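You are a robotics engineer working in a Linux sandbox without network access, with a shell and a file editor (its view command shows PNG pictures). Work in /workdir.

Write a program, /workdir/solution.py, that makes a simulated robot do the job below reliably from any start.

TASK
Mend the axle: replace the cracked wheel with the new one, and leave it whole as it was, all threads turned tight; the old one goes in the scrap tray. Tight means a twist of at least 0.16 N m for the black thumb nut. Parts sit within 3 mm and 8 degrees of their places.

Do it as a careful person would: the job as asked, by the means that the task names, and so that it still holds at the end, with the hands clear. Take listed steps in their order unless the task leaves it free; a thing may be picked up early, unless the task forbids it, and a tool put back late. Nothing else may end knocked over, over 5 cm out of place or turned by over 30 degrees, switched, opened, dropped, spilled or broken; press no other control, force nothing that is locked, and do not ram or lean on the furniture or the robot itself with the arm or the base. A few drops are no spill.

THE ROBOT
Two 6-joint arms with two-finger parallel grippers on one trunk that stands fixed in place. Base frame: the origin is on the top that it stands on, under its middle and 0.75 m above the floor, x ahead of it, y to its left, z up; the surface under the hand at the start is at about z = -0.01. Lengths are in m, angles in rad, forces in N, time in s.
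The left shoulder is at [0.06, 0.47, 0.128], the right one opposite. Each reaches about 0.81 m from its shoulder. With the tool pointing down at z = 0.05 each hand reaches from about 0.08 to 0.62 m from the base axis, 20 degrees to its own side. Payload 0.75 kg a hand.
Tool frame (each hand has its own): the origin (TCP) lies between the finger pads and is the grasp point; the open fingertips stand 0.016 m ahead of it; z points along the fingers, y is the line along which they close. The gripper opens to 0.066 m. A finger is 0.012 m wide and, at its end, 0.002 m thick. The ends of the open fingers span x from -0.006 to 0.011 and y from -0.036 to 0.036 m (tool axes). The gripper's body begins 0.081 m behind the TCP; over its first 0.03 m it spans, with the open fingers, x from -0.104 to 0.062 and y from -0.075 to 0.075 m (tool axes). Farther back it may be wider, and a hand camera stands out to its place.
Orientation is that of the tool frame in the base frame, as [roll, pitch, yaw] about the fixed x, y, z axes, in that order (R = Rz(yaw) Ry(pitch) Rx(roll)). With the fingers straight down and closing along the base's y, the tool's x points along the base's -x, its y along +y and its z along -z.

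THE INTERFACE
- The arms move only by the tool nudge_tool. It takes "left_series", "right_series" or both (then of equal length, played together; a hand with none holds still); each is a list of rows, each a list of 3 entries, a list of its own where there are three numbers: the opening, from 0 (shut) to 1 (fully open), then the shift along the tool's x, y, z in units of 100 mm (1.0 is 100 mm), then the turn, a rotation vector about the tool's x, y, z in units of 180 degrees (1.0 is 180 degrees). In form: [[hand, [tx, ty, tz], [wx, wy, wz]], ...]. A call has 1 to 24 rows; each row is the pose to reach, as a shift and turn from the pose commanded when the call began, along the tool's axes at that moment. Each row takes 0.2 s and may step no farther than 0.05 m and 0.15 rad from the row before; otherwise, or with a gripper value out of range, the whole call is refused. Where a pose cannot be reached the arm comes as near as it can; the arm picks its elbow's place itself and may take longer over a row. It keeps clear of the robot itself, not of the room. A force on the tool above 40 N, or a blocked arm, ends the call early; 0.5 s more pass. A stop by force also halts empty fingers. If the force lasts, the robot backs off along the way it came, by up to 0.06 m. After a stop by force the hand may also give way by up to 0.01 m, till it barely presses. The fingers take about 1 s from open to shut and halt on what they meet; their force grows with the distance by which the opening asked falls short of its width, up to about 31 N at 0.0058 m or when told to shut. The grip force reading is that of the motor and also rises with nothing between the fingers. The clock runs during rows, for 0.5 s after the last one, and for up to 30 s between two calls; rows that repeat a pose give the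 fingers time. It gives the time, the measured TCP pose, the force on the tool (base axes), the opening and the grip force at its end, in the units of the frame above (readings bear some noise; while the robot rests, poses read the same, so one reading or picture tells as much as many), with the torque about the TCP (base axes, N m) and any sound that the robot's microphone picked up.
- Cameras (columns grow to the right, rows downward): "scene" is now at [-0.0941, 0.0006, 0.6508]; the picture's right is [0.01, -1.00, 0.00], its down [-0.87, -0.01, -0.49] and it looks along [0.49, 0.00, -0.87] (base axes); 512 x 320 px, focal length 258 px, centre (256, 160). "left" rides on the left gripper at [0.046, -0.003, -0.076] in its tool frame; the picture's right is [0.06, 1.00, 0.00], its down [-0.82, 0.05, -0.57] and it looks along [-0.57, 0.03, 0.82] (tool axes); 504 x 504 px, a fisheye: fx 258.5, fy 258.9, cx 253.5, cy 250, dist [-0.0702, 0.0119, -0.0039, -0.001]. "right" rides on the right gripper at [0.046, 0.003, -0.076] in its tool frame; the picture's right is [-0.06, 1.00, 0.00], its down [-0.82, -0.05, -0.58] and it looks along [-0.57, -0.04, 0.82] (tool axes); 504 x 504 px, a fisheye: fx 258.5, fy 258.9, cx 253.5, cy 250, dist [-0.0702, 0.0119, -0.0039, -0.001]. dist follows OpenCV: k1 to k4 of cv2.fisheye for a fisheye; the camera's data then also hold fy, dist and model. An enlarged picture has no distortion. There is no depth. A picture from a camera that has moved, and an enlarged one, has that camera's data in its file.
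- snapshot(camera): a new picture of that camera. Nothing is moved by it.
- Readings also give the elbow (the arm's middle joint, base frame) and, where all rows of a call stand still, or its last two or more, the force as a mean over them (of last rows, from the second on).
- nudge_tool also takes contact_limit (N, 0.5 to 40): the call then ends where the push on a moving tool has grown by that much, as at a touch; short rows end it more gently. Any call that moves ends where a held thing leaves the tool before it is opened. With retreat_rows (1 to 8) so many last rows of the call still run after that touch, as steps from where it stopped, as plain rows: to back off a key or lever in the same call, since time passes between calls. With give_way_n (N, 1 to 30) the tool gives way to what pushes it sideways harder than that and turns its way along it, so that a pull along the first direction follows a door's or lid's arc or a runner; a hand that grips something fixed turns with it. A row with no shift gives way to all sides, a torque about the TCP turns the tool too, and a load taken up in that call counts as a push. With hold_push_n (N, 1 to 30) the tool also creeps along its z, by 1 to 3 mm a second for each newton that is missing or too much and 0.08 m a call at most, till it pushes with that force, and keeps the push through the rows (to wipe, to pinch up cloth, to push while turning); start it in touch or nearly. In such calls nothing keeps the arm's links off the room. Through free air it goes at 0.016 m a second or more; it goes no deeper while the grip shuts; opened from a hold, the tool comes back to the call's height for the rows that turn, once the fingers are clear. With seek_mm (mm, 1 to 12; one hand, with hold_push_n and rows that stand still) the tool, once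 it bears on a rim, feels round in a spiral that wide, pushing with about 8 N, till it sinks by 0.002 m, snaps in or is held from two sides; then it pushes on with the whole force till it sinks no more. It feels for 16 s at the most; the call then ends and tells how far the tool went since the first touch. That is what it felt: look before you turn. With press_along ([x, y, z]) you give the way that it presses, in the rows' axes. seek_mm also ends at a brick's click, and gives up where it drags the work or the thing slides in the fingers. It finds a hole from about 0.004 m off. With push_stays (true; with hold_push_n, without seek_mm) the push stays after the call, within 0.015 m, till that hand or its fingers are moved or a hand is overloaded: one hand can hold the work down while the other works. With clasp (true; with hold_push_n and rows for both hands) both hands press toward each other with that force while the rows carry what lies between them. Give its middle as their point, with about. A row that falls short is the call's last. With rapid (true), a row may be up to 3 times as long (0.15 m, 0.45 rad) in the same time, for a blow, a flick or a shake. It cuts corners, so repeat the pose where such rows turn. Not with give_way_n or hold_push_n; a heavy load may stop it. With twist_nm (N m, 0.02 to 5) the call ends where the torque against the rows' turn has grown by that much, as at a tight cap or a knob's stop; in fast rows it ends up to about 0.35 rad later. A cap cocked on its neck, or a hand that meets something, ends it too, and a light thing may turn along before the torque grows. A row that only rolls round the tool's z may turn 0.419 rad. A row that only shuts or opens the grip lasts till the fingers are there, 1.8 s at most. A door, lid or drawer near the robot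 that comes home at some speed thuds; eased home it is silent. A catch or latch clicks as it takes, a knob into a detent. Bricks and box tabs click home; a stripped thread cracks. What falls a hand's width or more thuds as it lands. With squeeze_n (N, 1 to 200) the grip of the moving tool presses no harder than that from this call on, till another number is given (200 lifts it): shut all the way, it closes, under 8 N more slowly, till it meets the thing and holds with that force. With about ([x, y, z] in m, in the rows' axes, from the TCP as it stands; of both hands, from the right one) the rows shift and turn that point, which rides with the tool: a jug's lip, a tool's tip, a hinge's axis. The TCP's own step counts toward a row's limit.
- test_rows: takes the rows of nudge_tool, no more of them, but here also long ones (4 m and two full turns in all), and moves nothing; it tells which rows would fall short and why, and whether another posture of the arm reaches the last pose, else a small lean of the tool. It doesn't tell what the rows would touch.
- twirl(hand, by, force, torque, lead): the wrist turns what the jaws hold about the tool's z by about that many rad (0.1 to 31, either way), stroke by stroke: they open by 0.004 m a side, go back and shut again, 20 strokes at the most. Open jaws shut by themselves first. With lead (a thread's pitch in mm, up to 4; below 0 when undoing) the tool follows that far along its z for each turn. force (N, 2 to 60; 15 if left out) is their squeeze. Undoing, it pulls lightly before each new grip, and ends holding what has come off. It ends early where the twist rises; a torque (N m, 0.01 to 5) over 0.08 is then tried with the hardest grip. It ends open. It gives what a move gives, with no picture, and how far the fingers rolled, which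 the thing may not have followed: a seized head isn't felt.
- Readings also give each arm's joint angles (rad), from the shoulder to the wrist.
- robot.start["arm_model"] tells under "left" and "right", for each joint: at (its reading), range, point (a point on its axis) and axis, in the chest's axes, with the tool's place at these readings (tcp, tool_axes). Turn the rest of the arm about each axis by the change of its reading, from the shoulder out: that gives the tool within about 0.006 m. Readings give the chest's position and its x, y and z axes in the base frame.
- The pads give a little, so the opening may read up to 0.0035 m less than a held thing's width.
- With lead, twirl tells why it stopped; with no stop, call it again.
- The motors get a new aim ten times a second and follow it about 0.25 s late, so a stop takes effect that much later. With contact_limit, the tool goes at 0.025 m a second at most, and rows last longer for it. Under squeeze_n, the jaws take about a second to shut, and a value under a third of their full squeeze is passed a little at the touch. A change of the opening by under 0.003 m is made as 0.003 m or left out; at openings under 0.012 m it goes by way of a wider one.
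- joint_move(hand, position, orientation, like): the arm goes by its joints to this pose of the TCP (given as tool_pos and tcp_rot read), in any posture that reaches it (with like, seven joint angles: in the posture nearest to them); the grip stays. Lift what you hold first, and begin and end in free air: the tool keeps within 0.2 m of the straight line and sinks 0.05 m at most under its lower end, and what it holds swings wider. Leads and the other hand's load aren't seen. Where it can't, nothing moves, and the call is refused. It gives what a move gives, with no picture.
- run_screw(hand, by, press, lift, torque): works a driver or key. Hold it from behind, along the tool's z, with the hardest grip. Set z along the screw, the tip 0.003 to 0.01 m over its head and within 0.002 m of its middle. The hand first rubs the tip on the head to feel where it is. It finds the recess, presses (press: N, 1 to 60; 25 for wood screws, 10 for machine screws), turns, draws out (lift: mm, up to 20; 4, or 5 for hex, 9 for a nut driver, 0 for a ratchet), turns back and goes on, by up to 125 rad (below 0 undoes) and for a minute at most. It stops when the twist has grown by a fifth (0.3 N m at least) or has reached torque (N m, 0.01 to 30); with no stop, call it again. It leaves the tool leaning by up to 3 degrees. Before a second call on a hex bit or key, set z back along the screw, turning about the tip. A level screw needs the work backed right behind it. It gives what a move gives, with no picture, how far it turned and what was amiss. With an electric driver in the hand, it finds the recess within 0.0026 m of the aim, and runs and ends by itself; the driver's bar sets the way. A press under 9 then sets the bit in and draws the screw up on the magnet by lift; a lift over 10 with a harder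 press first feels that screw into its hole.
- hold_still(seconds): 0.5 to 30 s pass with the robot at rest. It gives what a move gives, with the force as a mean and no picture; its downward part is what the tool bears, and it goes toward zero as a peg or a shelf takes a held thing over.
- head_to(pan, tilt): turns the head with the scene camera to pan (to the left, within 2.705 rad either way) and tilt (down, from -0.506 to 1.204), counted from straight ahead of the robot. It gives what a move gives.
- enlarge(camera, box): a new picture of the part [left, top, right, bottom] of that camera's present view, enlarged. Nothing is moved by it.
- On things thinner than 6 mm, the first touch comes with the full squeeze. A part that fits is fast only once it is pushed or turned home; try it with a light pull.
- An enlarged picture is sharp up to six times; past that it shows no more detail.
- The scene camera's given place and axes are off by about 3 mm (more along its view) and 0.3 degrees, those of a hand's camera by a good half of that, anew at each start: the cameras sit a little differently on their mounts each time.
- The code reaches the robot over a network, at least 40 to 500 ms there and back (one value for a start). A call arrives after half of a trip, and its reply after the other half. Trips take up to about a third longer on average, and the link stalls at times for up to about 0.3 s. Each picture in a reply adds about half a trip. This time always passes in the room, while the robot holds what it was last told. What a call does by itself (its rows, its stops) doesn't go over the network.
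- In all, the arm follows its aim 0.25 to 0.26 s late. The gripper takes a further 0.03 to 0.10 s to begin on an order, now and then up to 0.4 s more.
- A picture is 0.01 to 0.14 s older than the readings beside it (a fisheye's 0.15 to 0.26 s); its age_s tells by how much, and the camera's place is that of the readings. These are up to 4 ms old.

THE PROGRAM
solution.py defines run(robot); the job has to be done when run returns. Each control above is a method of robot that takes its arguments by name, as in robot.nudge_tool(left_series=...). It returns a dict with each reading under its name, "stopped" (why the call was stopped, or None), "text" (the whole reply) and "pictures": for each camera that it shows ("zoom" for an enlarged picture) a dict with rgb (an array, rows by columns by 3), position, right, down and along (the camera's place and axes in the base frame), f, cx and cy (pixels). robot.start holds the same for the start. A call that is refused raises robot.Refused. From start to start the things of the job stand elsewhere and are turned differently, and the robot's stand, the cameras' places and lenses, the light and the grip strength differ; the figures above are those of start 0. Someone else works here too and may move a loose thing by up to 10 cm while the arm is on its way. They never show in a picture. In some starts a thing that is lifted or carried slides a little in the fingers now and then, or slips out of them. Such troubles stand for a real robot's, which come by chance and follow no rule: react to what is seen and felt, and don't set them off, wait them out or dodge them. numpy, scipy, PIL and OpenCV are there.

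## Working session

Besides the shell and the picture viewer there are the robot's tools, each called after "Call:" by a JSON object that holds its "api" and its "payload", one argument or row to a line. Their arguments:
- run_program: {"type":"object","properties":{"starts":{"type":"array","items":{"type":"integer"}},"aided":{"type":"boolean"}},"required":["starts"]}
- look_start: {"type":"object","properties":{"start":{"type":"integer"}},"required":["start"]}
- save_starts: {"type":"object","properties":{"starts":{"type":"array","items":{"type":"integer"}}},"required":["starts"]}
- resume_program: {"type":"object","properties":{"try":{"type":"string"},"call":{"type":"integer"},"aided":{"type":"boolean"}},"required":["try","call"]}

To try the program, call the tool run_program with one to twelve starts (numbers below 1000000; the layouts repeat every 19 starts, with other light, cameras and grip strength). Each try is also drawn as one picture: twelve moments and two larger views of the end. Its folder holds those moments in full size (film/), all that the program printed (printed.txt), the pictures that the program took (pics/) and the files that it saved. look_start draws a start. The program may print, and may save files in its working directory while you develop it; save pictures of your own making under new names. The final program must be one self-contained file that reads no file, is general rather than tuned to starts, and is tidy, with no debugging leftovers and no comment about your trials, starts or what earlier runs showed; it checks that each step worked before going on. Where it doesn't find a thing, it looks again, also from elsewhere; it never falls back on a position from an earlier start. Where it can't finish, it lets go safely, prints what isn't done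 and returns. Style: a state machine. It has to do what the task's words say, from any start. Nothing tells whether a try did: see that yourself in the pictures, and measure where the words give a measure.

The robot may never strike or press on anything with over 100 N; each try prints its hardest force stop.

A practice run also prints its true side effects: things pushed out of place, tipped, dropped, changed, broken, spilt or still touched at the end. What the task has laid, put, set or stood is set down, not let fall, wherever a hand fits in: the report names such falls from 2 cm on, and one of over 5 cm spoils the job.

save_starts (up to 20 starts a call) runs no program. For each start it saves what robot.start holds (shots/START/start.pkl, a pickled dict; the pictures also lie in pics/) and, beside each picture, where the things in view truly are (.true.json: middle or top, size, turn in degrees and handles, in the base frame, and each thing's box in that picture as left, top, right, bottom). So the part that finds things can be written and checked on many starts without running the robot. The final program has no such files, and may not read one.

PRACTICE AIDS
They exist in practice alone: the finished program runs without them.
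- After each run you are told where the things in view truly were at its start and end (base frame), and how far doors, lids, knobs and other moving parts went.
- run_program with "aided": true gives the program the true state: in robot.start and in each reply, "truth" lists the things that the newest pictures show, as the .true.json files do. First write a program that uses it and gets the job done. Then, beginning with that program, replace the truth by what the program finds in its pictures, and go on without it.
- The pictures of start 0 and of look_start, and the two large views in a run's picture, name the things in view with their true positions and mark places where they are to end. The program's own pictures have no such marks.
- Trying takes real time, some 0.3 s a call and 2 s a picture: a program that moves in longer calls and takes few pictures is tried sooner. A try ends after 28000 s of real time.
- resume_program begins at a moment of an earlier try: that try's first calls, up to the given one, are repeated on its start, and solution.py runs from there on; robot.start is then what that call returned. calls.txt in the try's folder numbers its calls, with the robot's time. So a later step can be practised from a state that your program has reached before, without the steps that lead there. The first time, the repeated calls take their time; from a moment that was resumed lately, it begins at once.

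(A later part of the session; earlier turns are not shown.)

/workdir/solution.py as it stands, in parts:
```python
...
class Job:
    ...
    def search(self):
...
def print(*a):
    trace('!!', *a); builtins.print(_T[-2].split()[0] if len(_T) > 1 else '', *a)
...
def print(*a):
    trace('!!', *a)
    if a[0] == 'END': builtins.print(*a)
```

```bash
cd /workdir && cat src/*.py > solution.py && awk 'length>120' solution.py && python -c "import solution" && cp solution.py dev/final_v4.py && python - <<'E'
import os,re,random
used={int(re.search(r'start(\d+)',d)[1]) for d in os.listdir('runs')}
a=[733039, 329005, 352110, 745696, 597820, 341701, 526762, 514299, 260061, 222556]
print([x%19 for x in a],[x in used for x in a])
random.seed(77)
for rep in range(2):
    out=[]
    for k in list(range(10,19))+list(range(10)):
        while True:
            x=random.randrange(1000,1000000)
            if x%19==k and x not in used: out.append(x); break
    print(out)
E
```

```text
[0, 1, 2, 3, 4, 5, 6, 7, 8, 9] [False, False, False, False, False, False, False, False, False, False]
[3544, 945926, 424700, 611813, 775005, 495421, 1745, 568231, 483606, 561450, 24188, 864160, 50448, 986446, 406434, 774370, 267565, 469669, 318145]
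[293617, 464276, 97919, 755681, 32485, 999643, 670412, 241184, 32033, 766441, 511481, 819738, 970770, 268075, 96449, 311853, 234695, 29781, 145169]
```

Call:
{"api": "run_program", "payload": {
  "starts": [733039,329005,352110,745696,597820,341701,526762,514299,260061,222556]
}}

```text
start 733039: the program ran to its end; ended at 1119 s after 748 calls; force stops 0; side effects: none; picture: runs/060_start733039/film.png
truly, at the start (base frame, m): new wheel middle [0.363, 0.14, 0.019], turned 133.0 degrees; red dust shield middle [0.267, -0.027, 0.104], turned -98.0 degrees; black thumb nut middle [0.267, -0.027, 0.126], turned -98.0 degrees; blue axle cap middle [0.267, -0.027, 0.146], turned -98.0 degrees; cracked wheel middle [0.267, -0.027, 0.079], turned -98.0 degrees; scrap tray top [0.234, -0.217, 0.002], turned -116.0 degrees; scrap tray middle [0.234, -0.217, 0.014], turned -116.0 degrees; wheel leaflet middle [0.631, 0.058, 0.13], turned -89.0 degrees
truly, at the end (base frame, m): new wheel middle [0.267, -0.026, 0.079], turned 113.0 degrees; red dust shield middle [0.267, -0.026, 0.104], turned -98.0 degrees; steel spacer middle [0.266, -0.027, 0.114], turned -91.0 degrees; black thumb nut middle [0.267, -0.027, 0.126], turned -16.0 degrees; blue axle cap middle [0.267, -0.027, 0.146], turned -95.0 degrees; cracked wheel middle [0.234, -0.216, 0.023], turned -108.0 degrees; scrap tray top [0.234, -0.217, 0.002], turned -116.0 degrees; scrap tray middle [0.234, -0.217, 0.014], turned -116.0 degrees

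start 329005: the program ran to its end; ended at 1234 s after 719 calls; force stops 0; side effects: none; picture: runs/060_start329005/film.png
truly, at the start (base frame, m): new wheel middle [0.122, 0.295, 0.015], turned 64.0 degrees; red dust shield middle [0.189, 0.013, 0.1], turned -78.0 degrees; black thumb nut middle [0.189, 0.013, 0.122], turned -78.0 degrees; blue axle cap middle [0.189, 0.013, 0.143], turned -78.0 degrees; cracked wheel middle [0.189, 0.013, 0.075], turned -78.0 degrees; scrap tray top [0.195, -0.204, -0.002], turned -100.0 degrees; scrap tray middle [0.195, -0.204, 0.01], turned -100.0 degrees; wheel leaflet middle [0.55, 0.034, 0.127], turned -73.0 degrees
truly, at the end (base frame, m): new wheel middle [0.189, 0.014, 0.075], turned -156.0 degrees; red dust shield middle [0.188, 0.013, 0.1], turned -77.0 degrees; steel spacer middle [0.188, 0.014, 0.11], turned -37.0 degrees; black thumb nut middle [0.189, 0.013, 0.122], turned 85.0 degrees; blue axle cap middle [0.189, 0.013, 0.143], turned -83.0 degrees; cracked wheel middle [0.196, -0.203, 0.019], turned -90.0 degrees; scrap tray top [0.195, -0.204, -0.002], turned -100.0 degrees; scrap tray middle [0.195, -0.204, 0.01], turned -100.0 degrees; wheel leaflet middle [0.55, 0.034, 0.127], turned -73.0 degrees

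start 352110: the program ran to its end; ended at 1113 s after 713 calls; force stops 0; side effects: none; picture: runs/060_start352110/film.png
truly, at the start (base frame, m): new wheel middle [0.2, 0.182, 0.013], turned -1.0 degrees; red dust shield middle [0.271, 0.037, 0.098], turned -82.0 degrees; black thumb nut middle [0.271, 0.037, 0.12], turned -82.0 degrees; blue axle cap middle [0.271, 0.037, 0.14], turned -82.0 degrees; cracked wheel middle [0.271, 0.037, 0.073], turned -82.0 degrees; scrap tray top [0.352, -0.258, -0.004], turned -80.0 degrees; scrap tray middle [0.352, -0.258, 0.008], turned -80.0 degrees
truly, at the end (base frame, m): new wheel middle [0.27, 0.037, 0.073], turned 0.0 degrees; red dust shield middle [0.27, 0.036, 0.098], turned -80.0 degrees; steel spacer middle [0.271, 0.037, 0.108], turned -86.0 degrees; black thumb nut middle [0.271, 0.037, 0.12], turned 70.0 degrees; blue axle cap middle [0.271, 0.037, 0.14], turned -86.0 degrees; cracked wheel middle [0.348, -0.257, 0.017], turned -114.0 degrees; scrap tray top [0.352, -0.258, -0.004], turned -80.0 degrees; scrap tray middle [0.352, -0.258, 0.008], turned -80.0 degrees

start 745696: the program ran to its end; ended at 1250 s after 718 calls; force stops 0; side effects: none; picture: runs/060_start745696/film.png
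truly, at the start (base frame, m): new wheel middle [0.329, 0.234, 0.016], turned -119.0 degrees; red dust shield middle [0.218, 0.042, 0.101], turned -84.0 degrees; black thumb nut middle [0.218, 0.042, 0.123], turned -84.0 degrees; blue axle cap middle [0.218, 0.042, 0.143], turned -84.0 degrees; cracked wheel middle [0.218, 0.042, 0.076], turned -84.0 degrees; scrap tray top [0.375, -0.242, -0.001], turned -116.0 degrees; scrap tray middle [0.375, -0.242, 0.011], turned -116.0 degrees; wheel leaflet middle [0.595, 0.079, 0.127], turned -84.0 degrees
truly, at the end (base frame, m): new wheel middle [0.218, 0.043, 0.076], turned -147.0 degrees; red dust shield middle [0.218, 0.043, 0.101], turned 173.0 degrees; steel spacer middle [0.218, 0.043, 0.111], turned -92.0 degrees; black thumb nut middle [0.218, 0.042, 0.123], turned 66.0 degrees; blue axle cap middle [0.218, 0.042, 0.143], turned -101.0 degrees; cracked wheel middle [0.372, -0.243, 0.02], turned -123.0 degrees; scrap tray top [0.375, -0.242, -0.001], turned -116.0 degrees; scrap tray middle [0.375, -0.242, 0.011], turned -116.0 degrees; wheel leaflet middle [0.595, 0.079, 0.127], turned -84.0 degrees

start 597820: the program ran to its end; ended at 1236 s after 783 calls; force stops 0; side effects: none; picture: runs/060_start597820/film.png
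truly, at the start (base frame, m): new wheel middle [0.312, 0.108, 0.017], turned 117.0 degrees; red dust shield middle [0.261, -0.032, 0.103], turned -88.0 degrees; black thumb nut middle [0.261, -0.032, 0.125], turned -88.0 degrees; blue axle cap middle [0.261, -0.032, 0.145], turned -88.0 degrees; cracked wheel middle [0.261, -0.032, 0.077], turned -88.0 degrees; scrap tray top [0.419, -0.269, 0.0], turned -78.0 degrees; scrap tray middle [0.419, -0.269, 0.012], turned -78.0 degrees; wheel leaflet middle [0.645, -0.035, 0.129], turned -87.0 degrees
truly, at the end (base frame, m): new wheel middle [0.261, -0.032, 0.077], turned 96.0 degrees; red dust shield middle [0.261, -0.031, 0.103], turned -89.0 degrees; steel spacer middle [0.26, -0.031, 0.112], turned -92.0 degrees; black thumb nut middle [0.261, -0.032, 0.125], turned 51.0 degrees; blue axle cap middle [0.261, -0.032, 0.145], turned -87.0 degrees; cracked wheel middle [0.415, -0.27, 0.021], turned -134.0 degrees; scrap tray top [0.419, -0.269, 0.0], turned -78.0 degrees; scrap tray middle [0.419, -0.269, 0.012], turned -78.0 degrees
PICK_UP: the left hand has lost its hold

start 341701: the program ran to its end; ended at 1119 s after 749 calls; force stops 0; side effects: none; picture: runs/060_start341701/film.png
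truly, at the start (base frame, m): new wheel middle [0.365, 0.075, 0.019], turned -80.0 degrees; red dust shield middle [0.274, -0.076, 0.104], turned -92.0 degrees; steel spacer middle [0.274, -0.076, 0.114], turned -92.0 degrees; black thumb nut middle [0.274, -0.076, 0.126], turned -92.0 degrees; blue axle cap middle [0.274, -0.076, 0.146], turned -92.0 degrees; cracked wheel middle [0.274, -0.076, 0.079], turned -92.0 degrees; scrap tray top [0.32, -0.361, 0.002], turned -106.0 degrees; scrap tray middle [0.32, -0.361, 0.014], turned -106.0 degrees; wheel leaflet middle [0.619, -0.137, 0.13], turned -99.0 degrees
truly, at the end (base frame, m): new wheel middle [0.274, -0.076, 0.079], turned -97.0 degrees; red dust shield middle [0.274, -0.076, 0.104], turned -92.0 degrees; steel spacer middle [0.274, -0.076, 0.114], turned 13.0 degrees; black thumb nut middle [0.274, -0.076, 0.126], turned 49.0 degrees; blue axle cap middle [0.274, -0.076, 0.146], turned -96.0 degrees; cracked wheel middle [0.314, -0.359, 0.023], turned -131.0 degrees; scrap tray top [0.32, -0.361, 0.002], turned -106.0 degrees; scrap tray middle [0.32, -0.361, 0.014], turned -106.0 degrees; wheel leaflet middle [0.619, -0.137, 0.13], turned -99.0 degrees
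PICK_UP: the fingers closed to 0 mm instead of 20 mm

start 526762: the program ran to its end; ended at 1245 s after 693 calls; force stops 0; side effects: none; picture: runs/060_start526762/film.png
truly, at the start (base frame, m): new wheel middle [0.184, 0.157, 0.017], turned -142.0 degrees; red dust shield middle [0.186, -0.074, 0.103], turned -90.0 degrees; steel spacer middle [0.186, -0.074, 0.112], turned -90.0 degrees; black thumb nut middle [0.186, -0.074, 0.125], turned -90.0 degrees; blue axle cap middle [0.186, -0.074, 0.145], turned -90.0 degrees; cracked wheel middle [0.186, -0.074, 0.077], turned -90.0 degrees; scrap tray top [0.293, -0.307, 0.0], turned -100.0 degrees; scrap tray middle [0.293, -0.307, 0.012], turned -100.0 degrees; wheel leaflet middle [0.548, -0.089, 0.129], turned -89.0 degrees
truly, at the end (base frame, m): new wheel middle [0.186, -0.074, 0.077], turned -151.0 degrees; red dust shield middle [0.186, -0.074, 0.103], turned -93.0 degrees; steel spacer middle [0.186, -0.074, 0.112], turned -85.0 degrees; black thumb nut middle [0.186, -0.074, 0.125], turned 61.0 degrees; blue axle cap middle [0.186, -0.074, 0.145], turned -84.0 degrees; cracked wheel middle [0.297, -0.308, 0.021], turned -129.0 degrees; scrap tray top [0.293, -0.307, 0.0], turned -100.0 degrees; scrap tray middle [0.293, -0.307, 0.012], turned -100.0 degrees; wheel leaflet middle [0.548, -0.089, 0.129], turned -89.0 degrees

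start 514299: the program ran to its end; ended at 1050 s after 715 calls; force stops 0; side effects: none; picture: runs/060_start514299/film.png
truly, at the start (base frame, m): new wheel middle [0.273, 0.278, 0.019], turned -121.0 degrees; red dust shield middle [0.218, -0.013, 0.104], turned -94.0 degrees; steel spacer middle [0.218, -0.013, 0.114], turned -94.0 degrees; black thumb nut middle [0.218, -0.013, 0.126], turned -94.0 degrees; blue axle cap middle [0.218, -0.013, 0.146], turned -94.0 degrees; cracked wheel middle [0.218, -0.013, 0.079], turned -94.0 degrees; scrap tray top [0.25, -0.298, 0.002], turned -84.0 degrees; scrap tray middle [0.25, -0.298, 0.014], turned -84.0 degrees; wheel leaflet middle [0.562, 0.06, 0.13], turned -85.0 degrees
truly, at the end (base frame, m): new wheel middle [0.218, -0.013, 0.079], turned -151.0 degrees; red dust shield middle [0.218, -0.013, 0.104], turned -94.0 degrees; steel spacer middle [0.218, -0.012, 0.114], turned -94.0 degrees; black thumb nut middle [0.218, -0.013, 0.126], turned 59.0 degrees; blue axle cap middle [0.218, -0.013, 0.146], turned -85.0 degrees; cracked wheel middle [0.248, -0.293, 0.023], turned -122.0 degrees; scrap tray top [0.25, -0.298, 0.002], turned -84.0 degrees; scrap tray middle [0.25, -0.298, 0.014], turned -84.0 degrees; wheel leaflet middle [0.562, 0.06, 0.13], turned -85.0 degrees

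start 260061: the program ran to its end; ended at 1087 s after 702 calls; force stops 0; side effects: none; picture: runs/060_start260061/film.png
truly, at the start (base frame, m): new wheel middle [0.262, 0.169, 0.018], turned 1.0 degrees; red dust shield middle [0.295, 0.038, 0.103], turned -83.0 degrees; black thumb nut middle [0.295, 0.038, 0.125], turned -83.0 degrees; blue axle cap middle [0.295, 0.038, 0.145], turned -83.0 degrees; cracked wheel middle [0.295, 0.038, 0.078], turned -83.0 degrees; scrap tray top [0.277, -0.23, 0.001], turned -76.0 degrees; scrap tray middle [0.277, -0.23, 0.013], turned -76.0 degrees; wheel leaflet middle [0.643, 0.1, 0.129], turned -75.0 degrees
truly, at the end (base frame, m): new wheel middle [0.295, 0.039, 0.078], turned -66.0 degrees; red dust shield middle [0.295, 0.038, 0.103], turned -82.0 degrees; steel spacer middle [0.295, 0.038, 0.113], turned -84.0 degrees; black thumb nut middle [0.295, 0.038, 0.125], turned 72.0 degrees; blue axle cap middle [0.295, 0.038, 0.145], turned -84.0 degrees; cracked wheel middle [0.276, -0.233, 0.022], turned -121.0 degrees; scrap tray top [0.277, -0.23, 0.001], turned -76.0 degrees; scrap tray middle [0.277, -0.23, 0.013], turned -76.0 degrees

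start 222556: the program ran to its end; ended at 1132 s after 750 calls; force stops 0; side effects: none; picture: runs/060_start222556/film.png
truly, at the start (base frame, m): new wheel middle [0.284, 0.242, 0.019], turned 138.0 degrees; red dust shield middle [0.251, -0.027, 0.105], turned -103.0 degrees; black thumb nut middle [0.251, -0.027, 0.127], turned -103.0 degrees; blue axle cap middle [0.251, -0.027, 0.147], turned -103.0 degrees; cracked wheel middle [0.251, -0.027, 0.079], turned -103.0 degrees; scrap tray top [0.185, -0.242, 0.002], turned -95.0 degrees; scrap tray middle [0.185, -0.242, 0.014], turned -95.0 degrees; wheel leaflet middle [0.592, -0.101, 0.131], turned -104.0 degrees
truly, at the end (base frame, m): new wheel middle [0.251, -0.027, 0.079], turned 111.0 degrees; red dust shield middle [0.251, -0.027, 0.105], turned -100.0 degrees; steel spacer middle [0.251, -0.027, 0.114], turned 75.0 degrees; black thumb nut middle [0.251, -0.027, 0.127], turned 48.0 degrees; blue axle cap middle [0.251, -0.027, 0.147], turned -83.0 degrees; cracked wheel middle [0.186, -0.246, 0.023], turned -107.0 degrees; scrap tray top [0.185, -0.242, 0.002], turned -95.0 degrees; scrap tray middle [0.185, -0.242, 0.014], turned -95.0 degrees; wheel leaflet middle [0.592, -0.101, 0.131], turned -104.0 degrees
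PUT_ON: the left hand has lost its hold
```

View /workdir/runs/060_start733039/film.png

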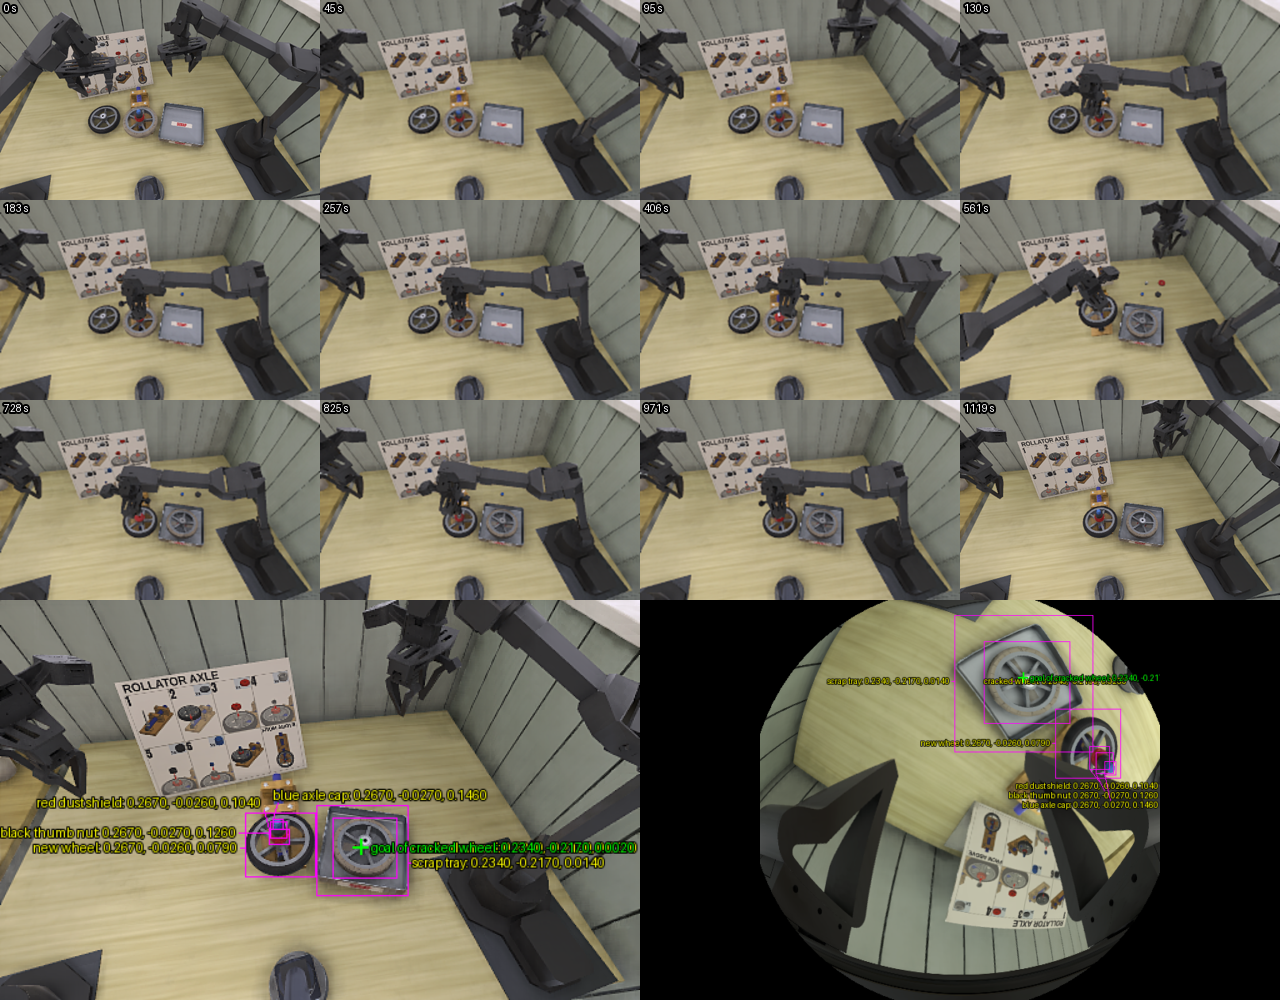

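Call:
{"api": "run_program", "payload": {
  "starts": [3544,945926,424700,611813,775005,495421,1745,568231,483606,561450]
}}

```text
start 3544: the program ran to its end; ended at 1338 s after 699 calls; force stops 0; side effects: none; picture: runs/061_start3544/film.png
truly, at the start (base frame, m): new wheel middle [0.21, 0.181, 0.021], turned -47.0 degrees; red dust shield middle [0.242, 0.011, 0.106], turned -95.0 degrees; black thumb nut middle [0.242, 0.011, 0.128], turned -95.0 degrees; blue axle cap middle [0.242, 0.011, 0.148], turned -95.0 degrees; cracked wheel middle [0.242, 0.011, 0.081], turned -95.0 degrees; scrap tray top [0.182, -0.256, 0.004], turned -98.0 degrees; scrap tray middle [0.182, -0.256, 0.016], turned -98.0 degrees; wheel leaflet middle [0.552, -0.098, 0.132], turned -111.0 degrees
truly, at the end (base frame, m): new wheel middle [0.242, 0.012, 0.081], turned -53.0 degrees; red dust shield middle [0.243, 0.011, 0.106], turned -94.0 degrees; steel spacer middle [0.242, 0.011, 0.116], turned -91.0 degrees; black thumb nut middle [0.242, 0.011, 0.128], turned 38.0 degrees; blue axle cap middle [0.242, 0.011, 0.148], turned -91.0 degrees; cracked wheel middle [0.184, -0.253, 0.025], turned 134.0 degrees; scrap tray top [0.182, -0.256, 0.004], turned -98.0 degrees; scrap tray middle [0.182, -0.256, 0.016], turned -98.0 degrees; wheel leaflet middle [0.552, -0.098, 0.132], turned -111.0 degrees

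start 945926: the program ran to its end; ended at 1072 s after 717 calls; force stops 0; side effects: none; picture: runs/061_start945926/film.png
truly, at the start (base frame, m): new wheel middle [0.277, 0.224, 0.021], turned 41.0 degrees; red dust shield middle [0.275, -0.011, 0.106], turned -98.0 degrees; black thumb nut middle [0.275, -0.011, 0.128], turned -98.0 degrees; blue axle cap middle [0.275, -0.011, 0.149], turned -98.0 degrees; cracked wheel middle [0.275, -0.011, 0.081], turned -98.0 degrees; scrap tray top [0.198, -0.279, 0.004], turned -58.0 degrees; scrap tray middle [0.198, -0.279, 0.016], turned -58.0 degrees; wheel leaflet middle [0.623, -0.071, 0.133], turned -93.0 degrees
truly, at the end (base frame, m): new wheel middle [0.276, -0.011, 0.081], turned 24.0 degrees; red dust shield middle [0.275, -0.01, 0.106], turned -98.0 degrees; steel spacer middle [0.275, -0.01, 0.116], turned -92.0 degrees; black thumb nut middle [0.275, -0.011, 0.128], turned 51.0 degrees; blue axle cap middle [0.275, -0.011, 0.149], turned -93.0 degrees; cracked wheel middle [0.198, -0.28, 0.025], turned -109.0 degrees; scrap tray top [0.198, -0.279, 0.004], turned -58.0 degrees; scrap tray middle [0.198, -0.279, 0.016], turned -58.0 degrees; wheel leaflet middle [0.623, -0.071, 0.133], turned -93.0 degrees

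start 424700: the program ran to its end; ended at 1141 s after 710 calls; force stops 0; side effects: none; picture: runs/061_start424700/film.png
truly, at the start (base frame, m): new wheel middle [0.239, 0.171, 0.012], turned 85.0 degrees; red dust shield middle [0.199, -0.007, 0.097], turned -82.0 degrees; black thumb nut middle [0.199, -0.007, 0.119], turned -82.0 degrees; blue axle cap middle [0.199, -0.007, 0.139], turned -82.0 degrees; cracked wheel middle [0.199, -0.007, 0.072], turned -82.0 degrees; scrap tray top [0.242, -0.203, -0.005], turned -97.0 degrees; scrap tray middle [0.242, -0.203, 0.007], turned -97.0 degrees; wheel leaflet middle [0.541, 0.102, 0.123], turned -87.0 degrees
truly, at the end (base frame, m): new wheel middle [0.199, -0.008, 0.072], turned 65.0 degrees; red dust shield middle [0.199, -0.008, 0.097], turned -83.0 degrees; steel spacer middle [0.2, -0.007, 0.107], turned -84.0 degrees; black thumb nut middle [0.199, -0.007, 0.119], turned 60.0 degrees; blue axle cap middle [0.199, -0.007, 0.139], turned -86.0 degrees; cracked wheel middle [0.238, -0.206, 0.016], turned -99.0 degrees; scrap tray top [0.242, -0.203, -0.005], turned -97.0 degrees; scrap tray middle [0.242, -0.203, 0.007], turned -97.0 degrees; wheel leaflet middle [0.541, 0.102, 0.123], turned -87.0 degrees

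start 611813: the program ran to its end; ended at 1142 s after 752 calls; force stops 0; side effects: none; picture: runs/061_start611813/film.png
truly, at the start (base frame, m): new wheel middle [0.255, 0.277, 0.017], turned -38.0 degrees; red dust shield middle [0.28, -0.003, 0.103], turned -92.0 degrees; black thumb nut middle [0.28, -0.003, 0.125], turned -92.0 degrees; blue axle cap middle [0.28, -0.003, 0.145], turned -92.0 degrees; cracked wheel middle [0.28, -0.003, 0.077], turned -92.0 degrees; scrap tray top [0.297, -0.301, 0.0], turned -70.0 degrees; scrap tray middle [0.297, -0.301, 0.012], turned -70.0 degrees; wheel leaflet middle [0.618, 0.074, 0.129], turned -78.0 degrees
truly, at the end (base frame, m): new wheel middle [0.28, -0.003, 0.077], turned 24.0 degrees; red dust shield middle [0.281, -0.003, 0.103], turned -94.0 degrees; steel spacer middle [0.28, -0.003, 0.112], turned -88.0 degrees; black thumb nut middle [0.28, -0.003, 0.125], turned 58.0 degrees; blue axle cap middle [0.28, -0.003, 0.145], turned -122.0 degrees; cracked wheel middle [0.298, -0.299, 0.021], turned -124.0 degrees; scrap tray top [0.297, -0.301, 0.0], turned -70.0 degrees; scrap tray middle [0.297, -0.301, 0.012], turned -70.0 degrees; wheel leaflet middle [0.618, 0.074, 0.129], turned -78.0 degrees

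start 775005: the program ran to its end; ended at 1118 s after 705 calls; force stops 0; side effects: none; picture: runs/061_start775005/film.png
truly, at the start (base frame, m): new wheel middle [0.291, 0.218, 0.016], turned 79.0 degrees; red dust shield middle [0.213, 0.035, 0.101], turned -90.0 degrees; black thumb nut middle [0.213, 0.035, 0.123], turned -90.0 degrees; blue axle cap middle [0.213, 0.035, 0.143], turned -90.0 degrees; cracked wheel middle [0.213, 0.035, 0.076], turned -90.0 degrees; scrap tray top [0.285, -0.142, -0.001], turned -75.0 degrees; scrap tray middle [0.285, -0.142, 0.011], turned -75.0 degrees; wheel leaflet middle [0.592, 0.119, 0.127], turned -90.0 degrees
truly, at the end (base frame, m): new wheel middle [0.213, 0.035, 0.076], turned 56.0 degrees; red dust shield middle [0.213, 0.034, 0.101], turned -85.0 degrees; steel spacer middle [0.213, 0.035, 0.111], turned -93.0 degrees; black thumb nut middle [0.213, 0.035, 0.123], turned 37.0 degrees; blue axle cap middle [0.213, 0.035, 0.143], turned -92.0 degrees; cracked wheel middle [0.285, -0.146, 0.02], turned -109.0 degrees; scrap tray top [0.285, -0.142, -0.001], turned -75.0 degrees; scrap tray middle [0.285, -0.142, 0.011], turned -75.0 degrees; wheel leaflet middle [0.592, 0.119, 0.127], turned -90.0 degrees

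start 495421: the program ran to its end; ended at 1099 s after 758 calls; force stops 0; side effects: none; picture: runs/061_start495421/film.png
truly, at the start (base frame, m): new wheel middle [0.173, 0.299, 0.019], turned 111.0 degrees; red dust shield middle [0.243, 0.002, 0.104], turned -90.0 degrees; black thumb nut middle [0.243, 0.002, 0.126], turned -90.0 degrees; blue axle cap middle [0.243, 0.002, 0.146], turned -90.0 degrees; cracked wheel middle [0.243, 0.002, 0.079], turned -90.0 degrees; scrap tray top [0.167, -0.232, 0.002], turned -75.0 degrees; scrap tray middle [0.167, -0.232, 0.014], turned -75.0 degrees; wheel leaflet middle [0.606, 0.039, 0.13], turned -91.0 degrees
truly, at the end (base frame, m): new wheel middle [0.244, 0.002, 0.079], turned -117.0 degrees; red dust shield middle [0.244, 0.002, 0.104], turned -91.0 degrees; steel spacer middle [0.243, 0.002, 0.114], turned -88.0 degrees; black thumb nut middle [0.243, 0.002, 0.126], turned 60.0 degrees; blue axle cap middle [0.243, 0.002, 0.146], turned -91.0 degrees; cracked wheel middle [0.168, -0.234, 0.023], turned -94.0 degrees; scrap tray top [0.167, -0.232, 0.002], turned -75.0 degrees; scrap tray middle [0.167, -0.232, 0.014], turned -75.0 degrees

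start 1745: the program ran to its end; ended at 1119 s after 727 calls; force stops 0; side effects: none; picture: runs/061_start1745/film.png
truly, at the start (base frame, m): new wheel middle [0.304, 0.234, 0.016], turned -6.0 degrees; red dust shield middle [0.297, -0.033, 0.102], turned -87.0 degrees; black thumb nut middle [0.297, -0.033, 0.124], turned -87.0 degrees; blue axle cap middle [0.297, -0.033, 0.144], turned -87.0 degrees; cracked wheel middle [0.297, -0.033, 0.076], turned -87.0 degrees; scrap tray top [0.315, -0.326, -0.001], turned -116.0 degrees; scrap tray middle [0.315, -0.326, 0.011], turned -116.0 degrees; wheel leaflet middle [0.633, -0.13, 0.128], turned -95.0 degrees
truly, at the end (base frame, m): new wheel middle [0.298, -0.033, 0.076], turned -33.0 degrees; red dust shield middle [0.298, -0.033, 0.102], turned -82.0 degrees; steel spacer middle [0.298, -0.033, 0.111], turned -96.0 degrees; black thumb nut middle [0.297, -0.033, 0.124], turned 45.0 degrees; blue axle cap middle [0.297, -0.033, 0.144], turned -94.0 degrees; cracked wheel middle [0.314, -0.329, 0.02], turned -120.0 degrees; scrap tray top [0.315, -0.326, -0.001], turned -116.0 degrees; scrap tray middle [0.315, -0.326, 0.011], turned -116.0 degrees; wheel leaflet middle [0.633, -0.13, 0.128], turned -95.0 degrees

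start 568231: the program ran to its end; ended at 1098 s after 766 calls; force stops 0; side effects: none; picture: runs/061_start568231/film.png
truly, at the start (base frame, m): new wheel middle [0.143, 0.235, 0.015], turned -79.0 degrees; red dust shield middle [0.286, -0.01, 0.101], turned -90.0 degrees; black thumb nut middle [0.286, -0.01, 0.123], turned -90.0 degrees; blue axle cap middle [0.286, -0.01, 0.143], turned -90.0 degrees; cracked wheel middle [0.286, -0.01, 0.075], turned -90.0 degrees; scrap tray top [0.396, -0.284, -0.002], turned -84.0 degrees; scrap tray middle [0.396, -0.284, 0.01], turned -84.0 degrees
truly, at the end (base frame, m): new wheel middle [0.286, -0.01, 0.075], turned 48.0 degrees; red dust shield middle [0.286, -0.01, 0.101], turned -132.0 degrees; steel spacer middle [0.286, -0.01, 0.11], turned -70.0 degrees; black thumb nut middle [0.286, -0.01, 0.123], turned 63.0 degrees; blue axle cap middle [0.286, -0.01, 0.143], turned -94.0 degrees; cracked wheel middle [0.391, -0.283, 0.019], turned -125.0 degrees; scrap tray top [0.396, -0.284, -0.002], turned -84.0 degrees; scrap tray middle [0.396, -0.284, 0.01], turned -84.0 degrees

start 483606: the program ran to its end; ended at 1062 s after 724 calls; force stops 0; side effects: none; picture: runs/061_start483606/film.png
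truly, at the start (base frame, m): new wheel middle [0.236, 0.187, 0.014], turned 10.0 degrees; red dust shield middle [0.192, 0.017, 0.1], turned -77.0 degrees; black thumb nut middle [0.192, 0.017, 0.122], turned -77.0 degrees; blue axle cap middle [0.192, 0.017, 0.142], turned -77.0 degrees; cracked wheel middle [0.192, 0.017, 0.074], turned -77.0 degrees; scrap tray top [0.269, -0.195, -0.003], turned -74.0 degrees; wheel leaflet middle [0.496, 0.129, 0.126], turned -63.0 degrees; scrap tray middle [0.269, -0.195, 0.009], turned -74.0 degrees
truly, at the end (base frame, m): new wheel middle [0.192, 0.017, 0.074], turned -4.0 degrees; red dust shield middle [0.192, 0.017, 0.1], turned -78.0 degrees; steel spacer middle [0.192, 0.017, 0.109], turned -82.0 degrees; black thumb nut middle [0.192, 0.017, 0.122], turned 74.0 degrees; blue axle cap middle [0.192, 0.017, 0.142], turned -79.0 degrees; cracked wheel middle [0.265, -0.193, 0.018], turned -99.0 degrees; scrap tray top [0.269, -0.195, -0.003], turned -74.0 degrees; scrap tray middle [0.269, -0.195, 0.009], turned -74.0 degrees; wheel leaflet middle [0.496, 0.129, 0.126], turned -63.0 degrees

start 561450: the program ran to its end; ended at 1100 s after 716 calls; force stops 0; side effects: none; picture: runs/061_start561450/film.png
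truly, at the start (base frame, m): new wheel middle [0.363, 0.14, 0.016], turned 133.0 degrees; red dust shield middle [0.267, -0.027, 0.101], turned -98.0 degrees; black thumb nut middle [0.267, -0.027, 0.123], turned -98.0 degrees; blue axle cap middle [0.267, -0.027, 0.143], turned -98.0 degrees; cracked wheel middle [0.267, -0.027, 0.076], turned -98.0 degrees; scrap tray top [0.233, -0.217, -0.001], turned -116.0 degrees; scrap tray middle [0.233, -0.217, 0.011], turned -116.0 degrees; wheel leaflet middle [0.631, 0.058, 0.127], turned -89.0 degrees
truly, at the end (base frame, m): new wheel middle [0.267, -0.026, 0.076], turned 117.0 degrees; red dust shield middle [0.267, -0.026, 0.101], turned -100.0 degrees; steel spacer middle [0.267, -0.027, 0.111], turned -92.0 degrees; black thumb nut middle [0.267, -0.027, 0.123], turned 43.0 degrees; blue axle cap middle [0.267, -0.027, 0.143], turned -93.0 degrees; cracked wheel middle [0.235, -0.222, 0.02], turned -109.0 degrees; scrap tray top [0.233, -0.217, -0.001], turned -116.0 degrees; scrap tray middle [0.233, -0.217, 0.011], turned -116.0 degrees
```

```bash
cd /workdir && awk '$1>560 {d=$2-p; printf "%s:%s%.1f ", $1, ($4=="nudge_tool"?"":"P"), d} {p=$2}' runs/060_start733039/calls.txt
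```

```text
561:2.0 562:1.3 563:P0.1 564:1.9 565:1.7 566:1.4 567:0.8 568:0.8 569:0.9 570:1.6 571:1.9 572:P0.1 573:2.4 574:4.2 575:P0.2 576:1.4 577:0.9 578:0.8 579:0.8 580:P0.2 581:0.9 582:0.8 583:0.8 584:0.9 585:0.8 586:0.8 587:0.9 588:0.8 589:0.8 590:0.8 591:0.9 592:0.8 593:0.8 594:0.9 595:0.8 596:0.9 597:1.2 598:1.4 599:1.5 600:1.4 601:1.6 602:P0.2 603:1.6 604:1.5 605:1.8 606:0.9 607:0.9 608:1.2 609:2.5 610:0.8 611:0.8 612:1.5 613:1.0 614:5.6 615:4.8 616:4.9 617:1.0 618:1.5 619:3.8 620:1.6 621:1.1 622:5.6 623:4.8 624:4.9 625:1.0 626:1.6 627:3.9 628:0.8 629:1.7 630:1.0 631:5.6 632:4.9 633:4.8 634:1.1 635:1.4 636:3.8 637:1.1 638:0.8 639:0.8 640:1.7 641:1.4 642:5.7 643:4.8 644:4.8 645:1.0 646:1.5 647:3.8 648:1.7 649:1.0 650:5.6 651:4.9 652:4.8 653:1.1 654:1.4 655:3.8 656:1.7 657:1.0 658:5.7 659:4.8 660:4.8 661:1.1 662:1.4 663:3.8 664:1.7 665:1.0 666:5.6 667:4.9 668:4.7 669:0.9 670:1.4 671:2.4 672:1.1 673:0.8 674:0.8 675:0.8 676:0.9 677:1.6 678:1.3 679:1.2 680:1.2 681:1.4 682:1.2 683:1.4 684:1.5 685:1.4 686:1.4 687:1.7 688:P0.1 689:5.0 690:2.2 691:1.2 692:P0.2 693:1.8 694:1.7 695:1.4 696:0.8 697:0.9 698:0.8 699:0.9 700:1.6 701:1.8 702:P0.2 703:2.4 704:4.0 705:P0.1 706:1.4 707:P0.1 708:1.0 709:0.8 710:0.8 711:0.9 712:0.8 713:0.8 714:0.9 715:0.8 716:0.8 717:0.9 718:1.2 719:1.6 720:1.4 721:1.7 722:1.6 723:P0.2 724:2.1 725:2.7 726:0.8 727:0.8 728:0.9 729:0.8 730:0.8 731:0.9 732:0.9 733:0.8 734:0.9 735:0.8 736:0.8 737:0.8 738:0.9 739:0.8 740:0.8 741:1.9 742:1.2 743:2.0 744:1.7 745:P0.1 746:1.2 747:1.2 748:3.9 
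```

```bash
cd /workdir && cat > solution.py <<'E'
def run(robot):
    s = robot.start
    side = min(('left', 'right'), key=lambda k: s[k + '_gripper_width'])
    print(side, s[side + '_gripper_width'], 'moment', s[side + '_moment'], [l for l in s['text'].splitlines() if l.startswith('heard')])
    out = []
    for k in range(16):
        r = robot.nudge_tool(**{side + '_series': [[0, [0, 0, 0], [0, 0, -0.03 / 3.1416]]] * 3})
        t = [t for t in robot.snapshot(camera=side)['truth'] if 'nut' in t['name'] and 'centre' in t]
        out.append((r[side + '_moment'][2], t and [v for k, v in t[0].items() if 'yaw' in k or 'turn' in k]))
    print(out)
E
```

```text
(no output)
```

Call:
{"api": "resume_program", "payload": {
  "try": "060_start733039",
  "call": 684,
  "aided": true
}}

```text
start 733039: the program ran to its end; ended at 1062 s after 32 calls; force stops 0; side effects: rw nut is still touched; picture: runs/062_start733039/film.png
truly, at the start (base frame, m): new wheel middle [0.363, 0.14, 0.019], turned 133.0 degrees; red dust shield middle [0.267, -0.027, 0.104], turned -98.0 degrees; black thumb nut middle [0.267, -0.027, 0.126], turned -98.0 degrees; blue axle cap middle [0.267, -0.027, 0.146], turned -98.0 degrees; cracked wheel middle [0.267, -0.027, 0.079], turned -98.0 degrees; scrap tray top [0.234, -0.217, 0.002], turned -116.0 degrees; scrap tray middle [0.234, -0.217, 0.014], turned -116.0 degrees; wheel leaflet middle [0.631, 0.058, 0.13], turned -89.0 degrees
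truly, at the end (base frame, m): new wheel middle [0.267, -0.026, 0.079], turned 113.0 degrees; red dust shield middle [0.267, -0.026, 0.104], turned -98.0 degrees; black thumb nut middle [0.267, -0.027, 0.126], turned 11.0 degrees; blue axle cap middle [0.413, -0.288, 0.005], turned -134.0 degrees; cracked wheel middle [0.234, -0.216, 0.023], turned -108.0 degrees; scrap tray top [0.234, -0.217, 0.002], turned -116.0 degrees; scrap tray middle [0.234, -0.217, 0.014], turned -116.0 degrees; wheel leaflet middle [0.631, 0.058, 0.13], turned -89.0 degrees
right 0.048 moment [0.0, -0.11, -0.09] []
[(-0.37, [-15.0]), (-0.4, [-14.0]), (-0.38, [-12.0]), (-0.34, [-10.0]), (-0.38, [-9.0]), (-0.34, [-7.0]), (-0.25, [-5.0]), (-0.27, [-3.0]), (-0.24, [-1.0]), (-0.23, [0.0]), (-0.17, [2.0]), (-0.16, [3.0]), (-0.18, [5.0]), (-0.16, [7.0]), (-0.12, [9.0]), (-0.08, [11.0])]
```

```bash
cd /workdir && cp dev/final_v4.py solution.py && cmp solution.py runs/061_start561450/solution.py && cat src/*.py | cmp - solution.py && python -c "import solution" && wc -l solution.py && grep -n -i -E "start [0-9]|trial|debug|todo|open\(|truth|pickle" solution.py
```

```text
1639 solution.py
```

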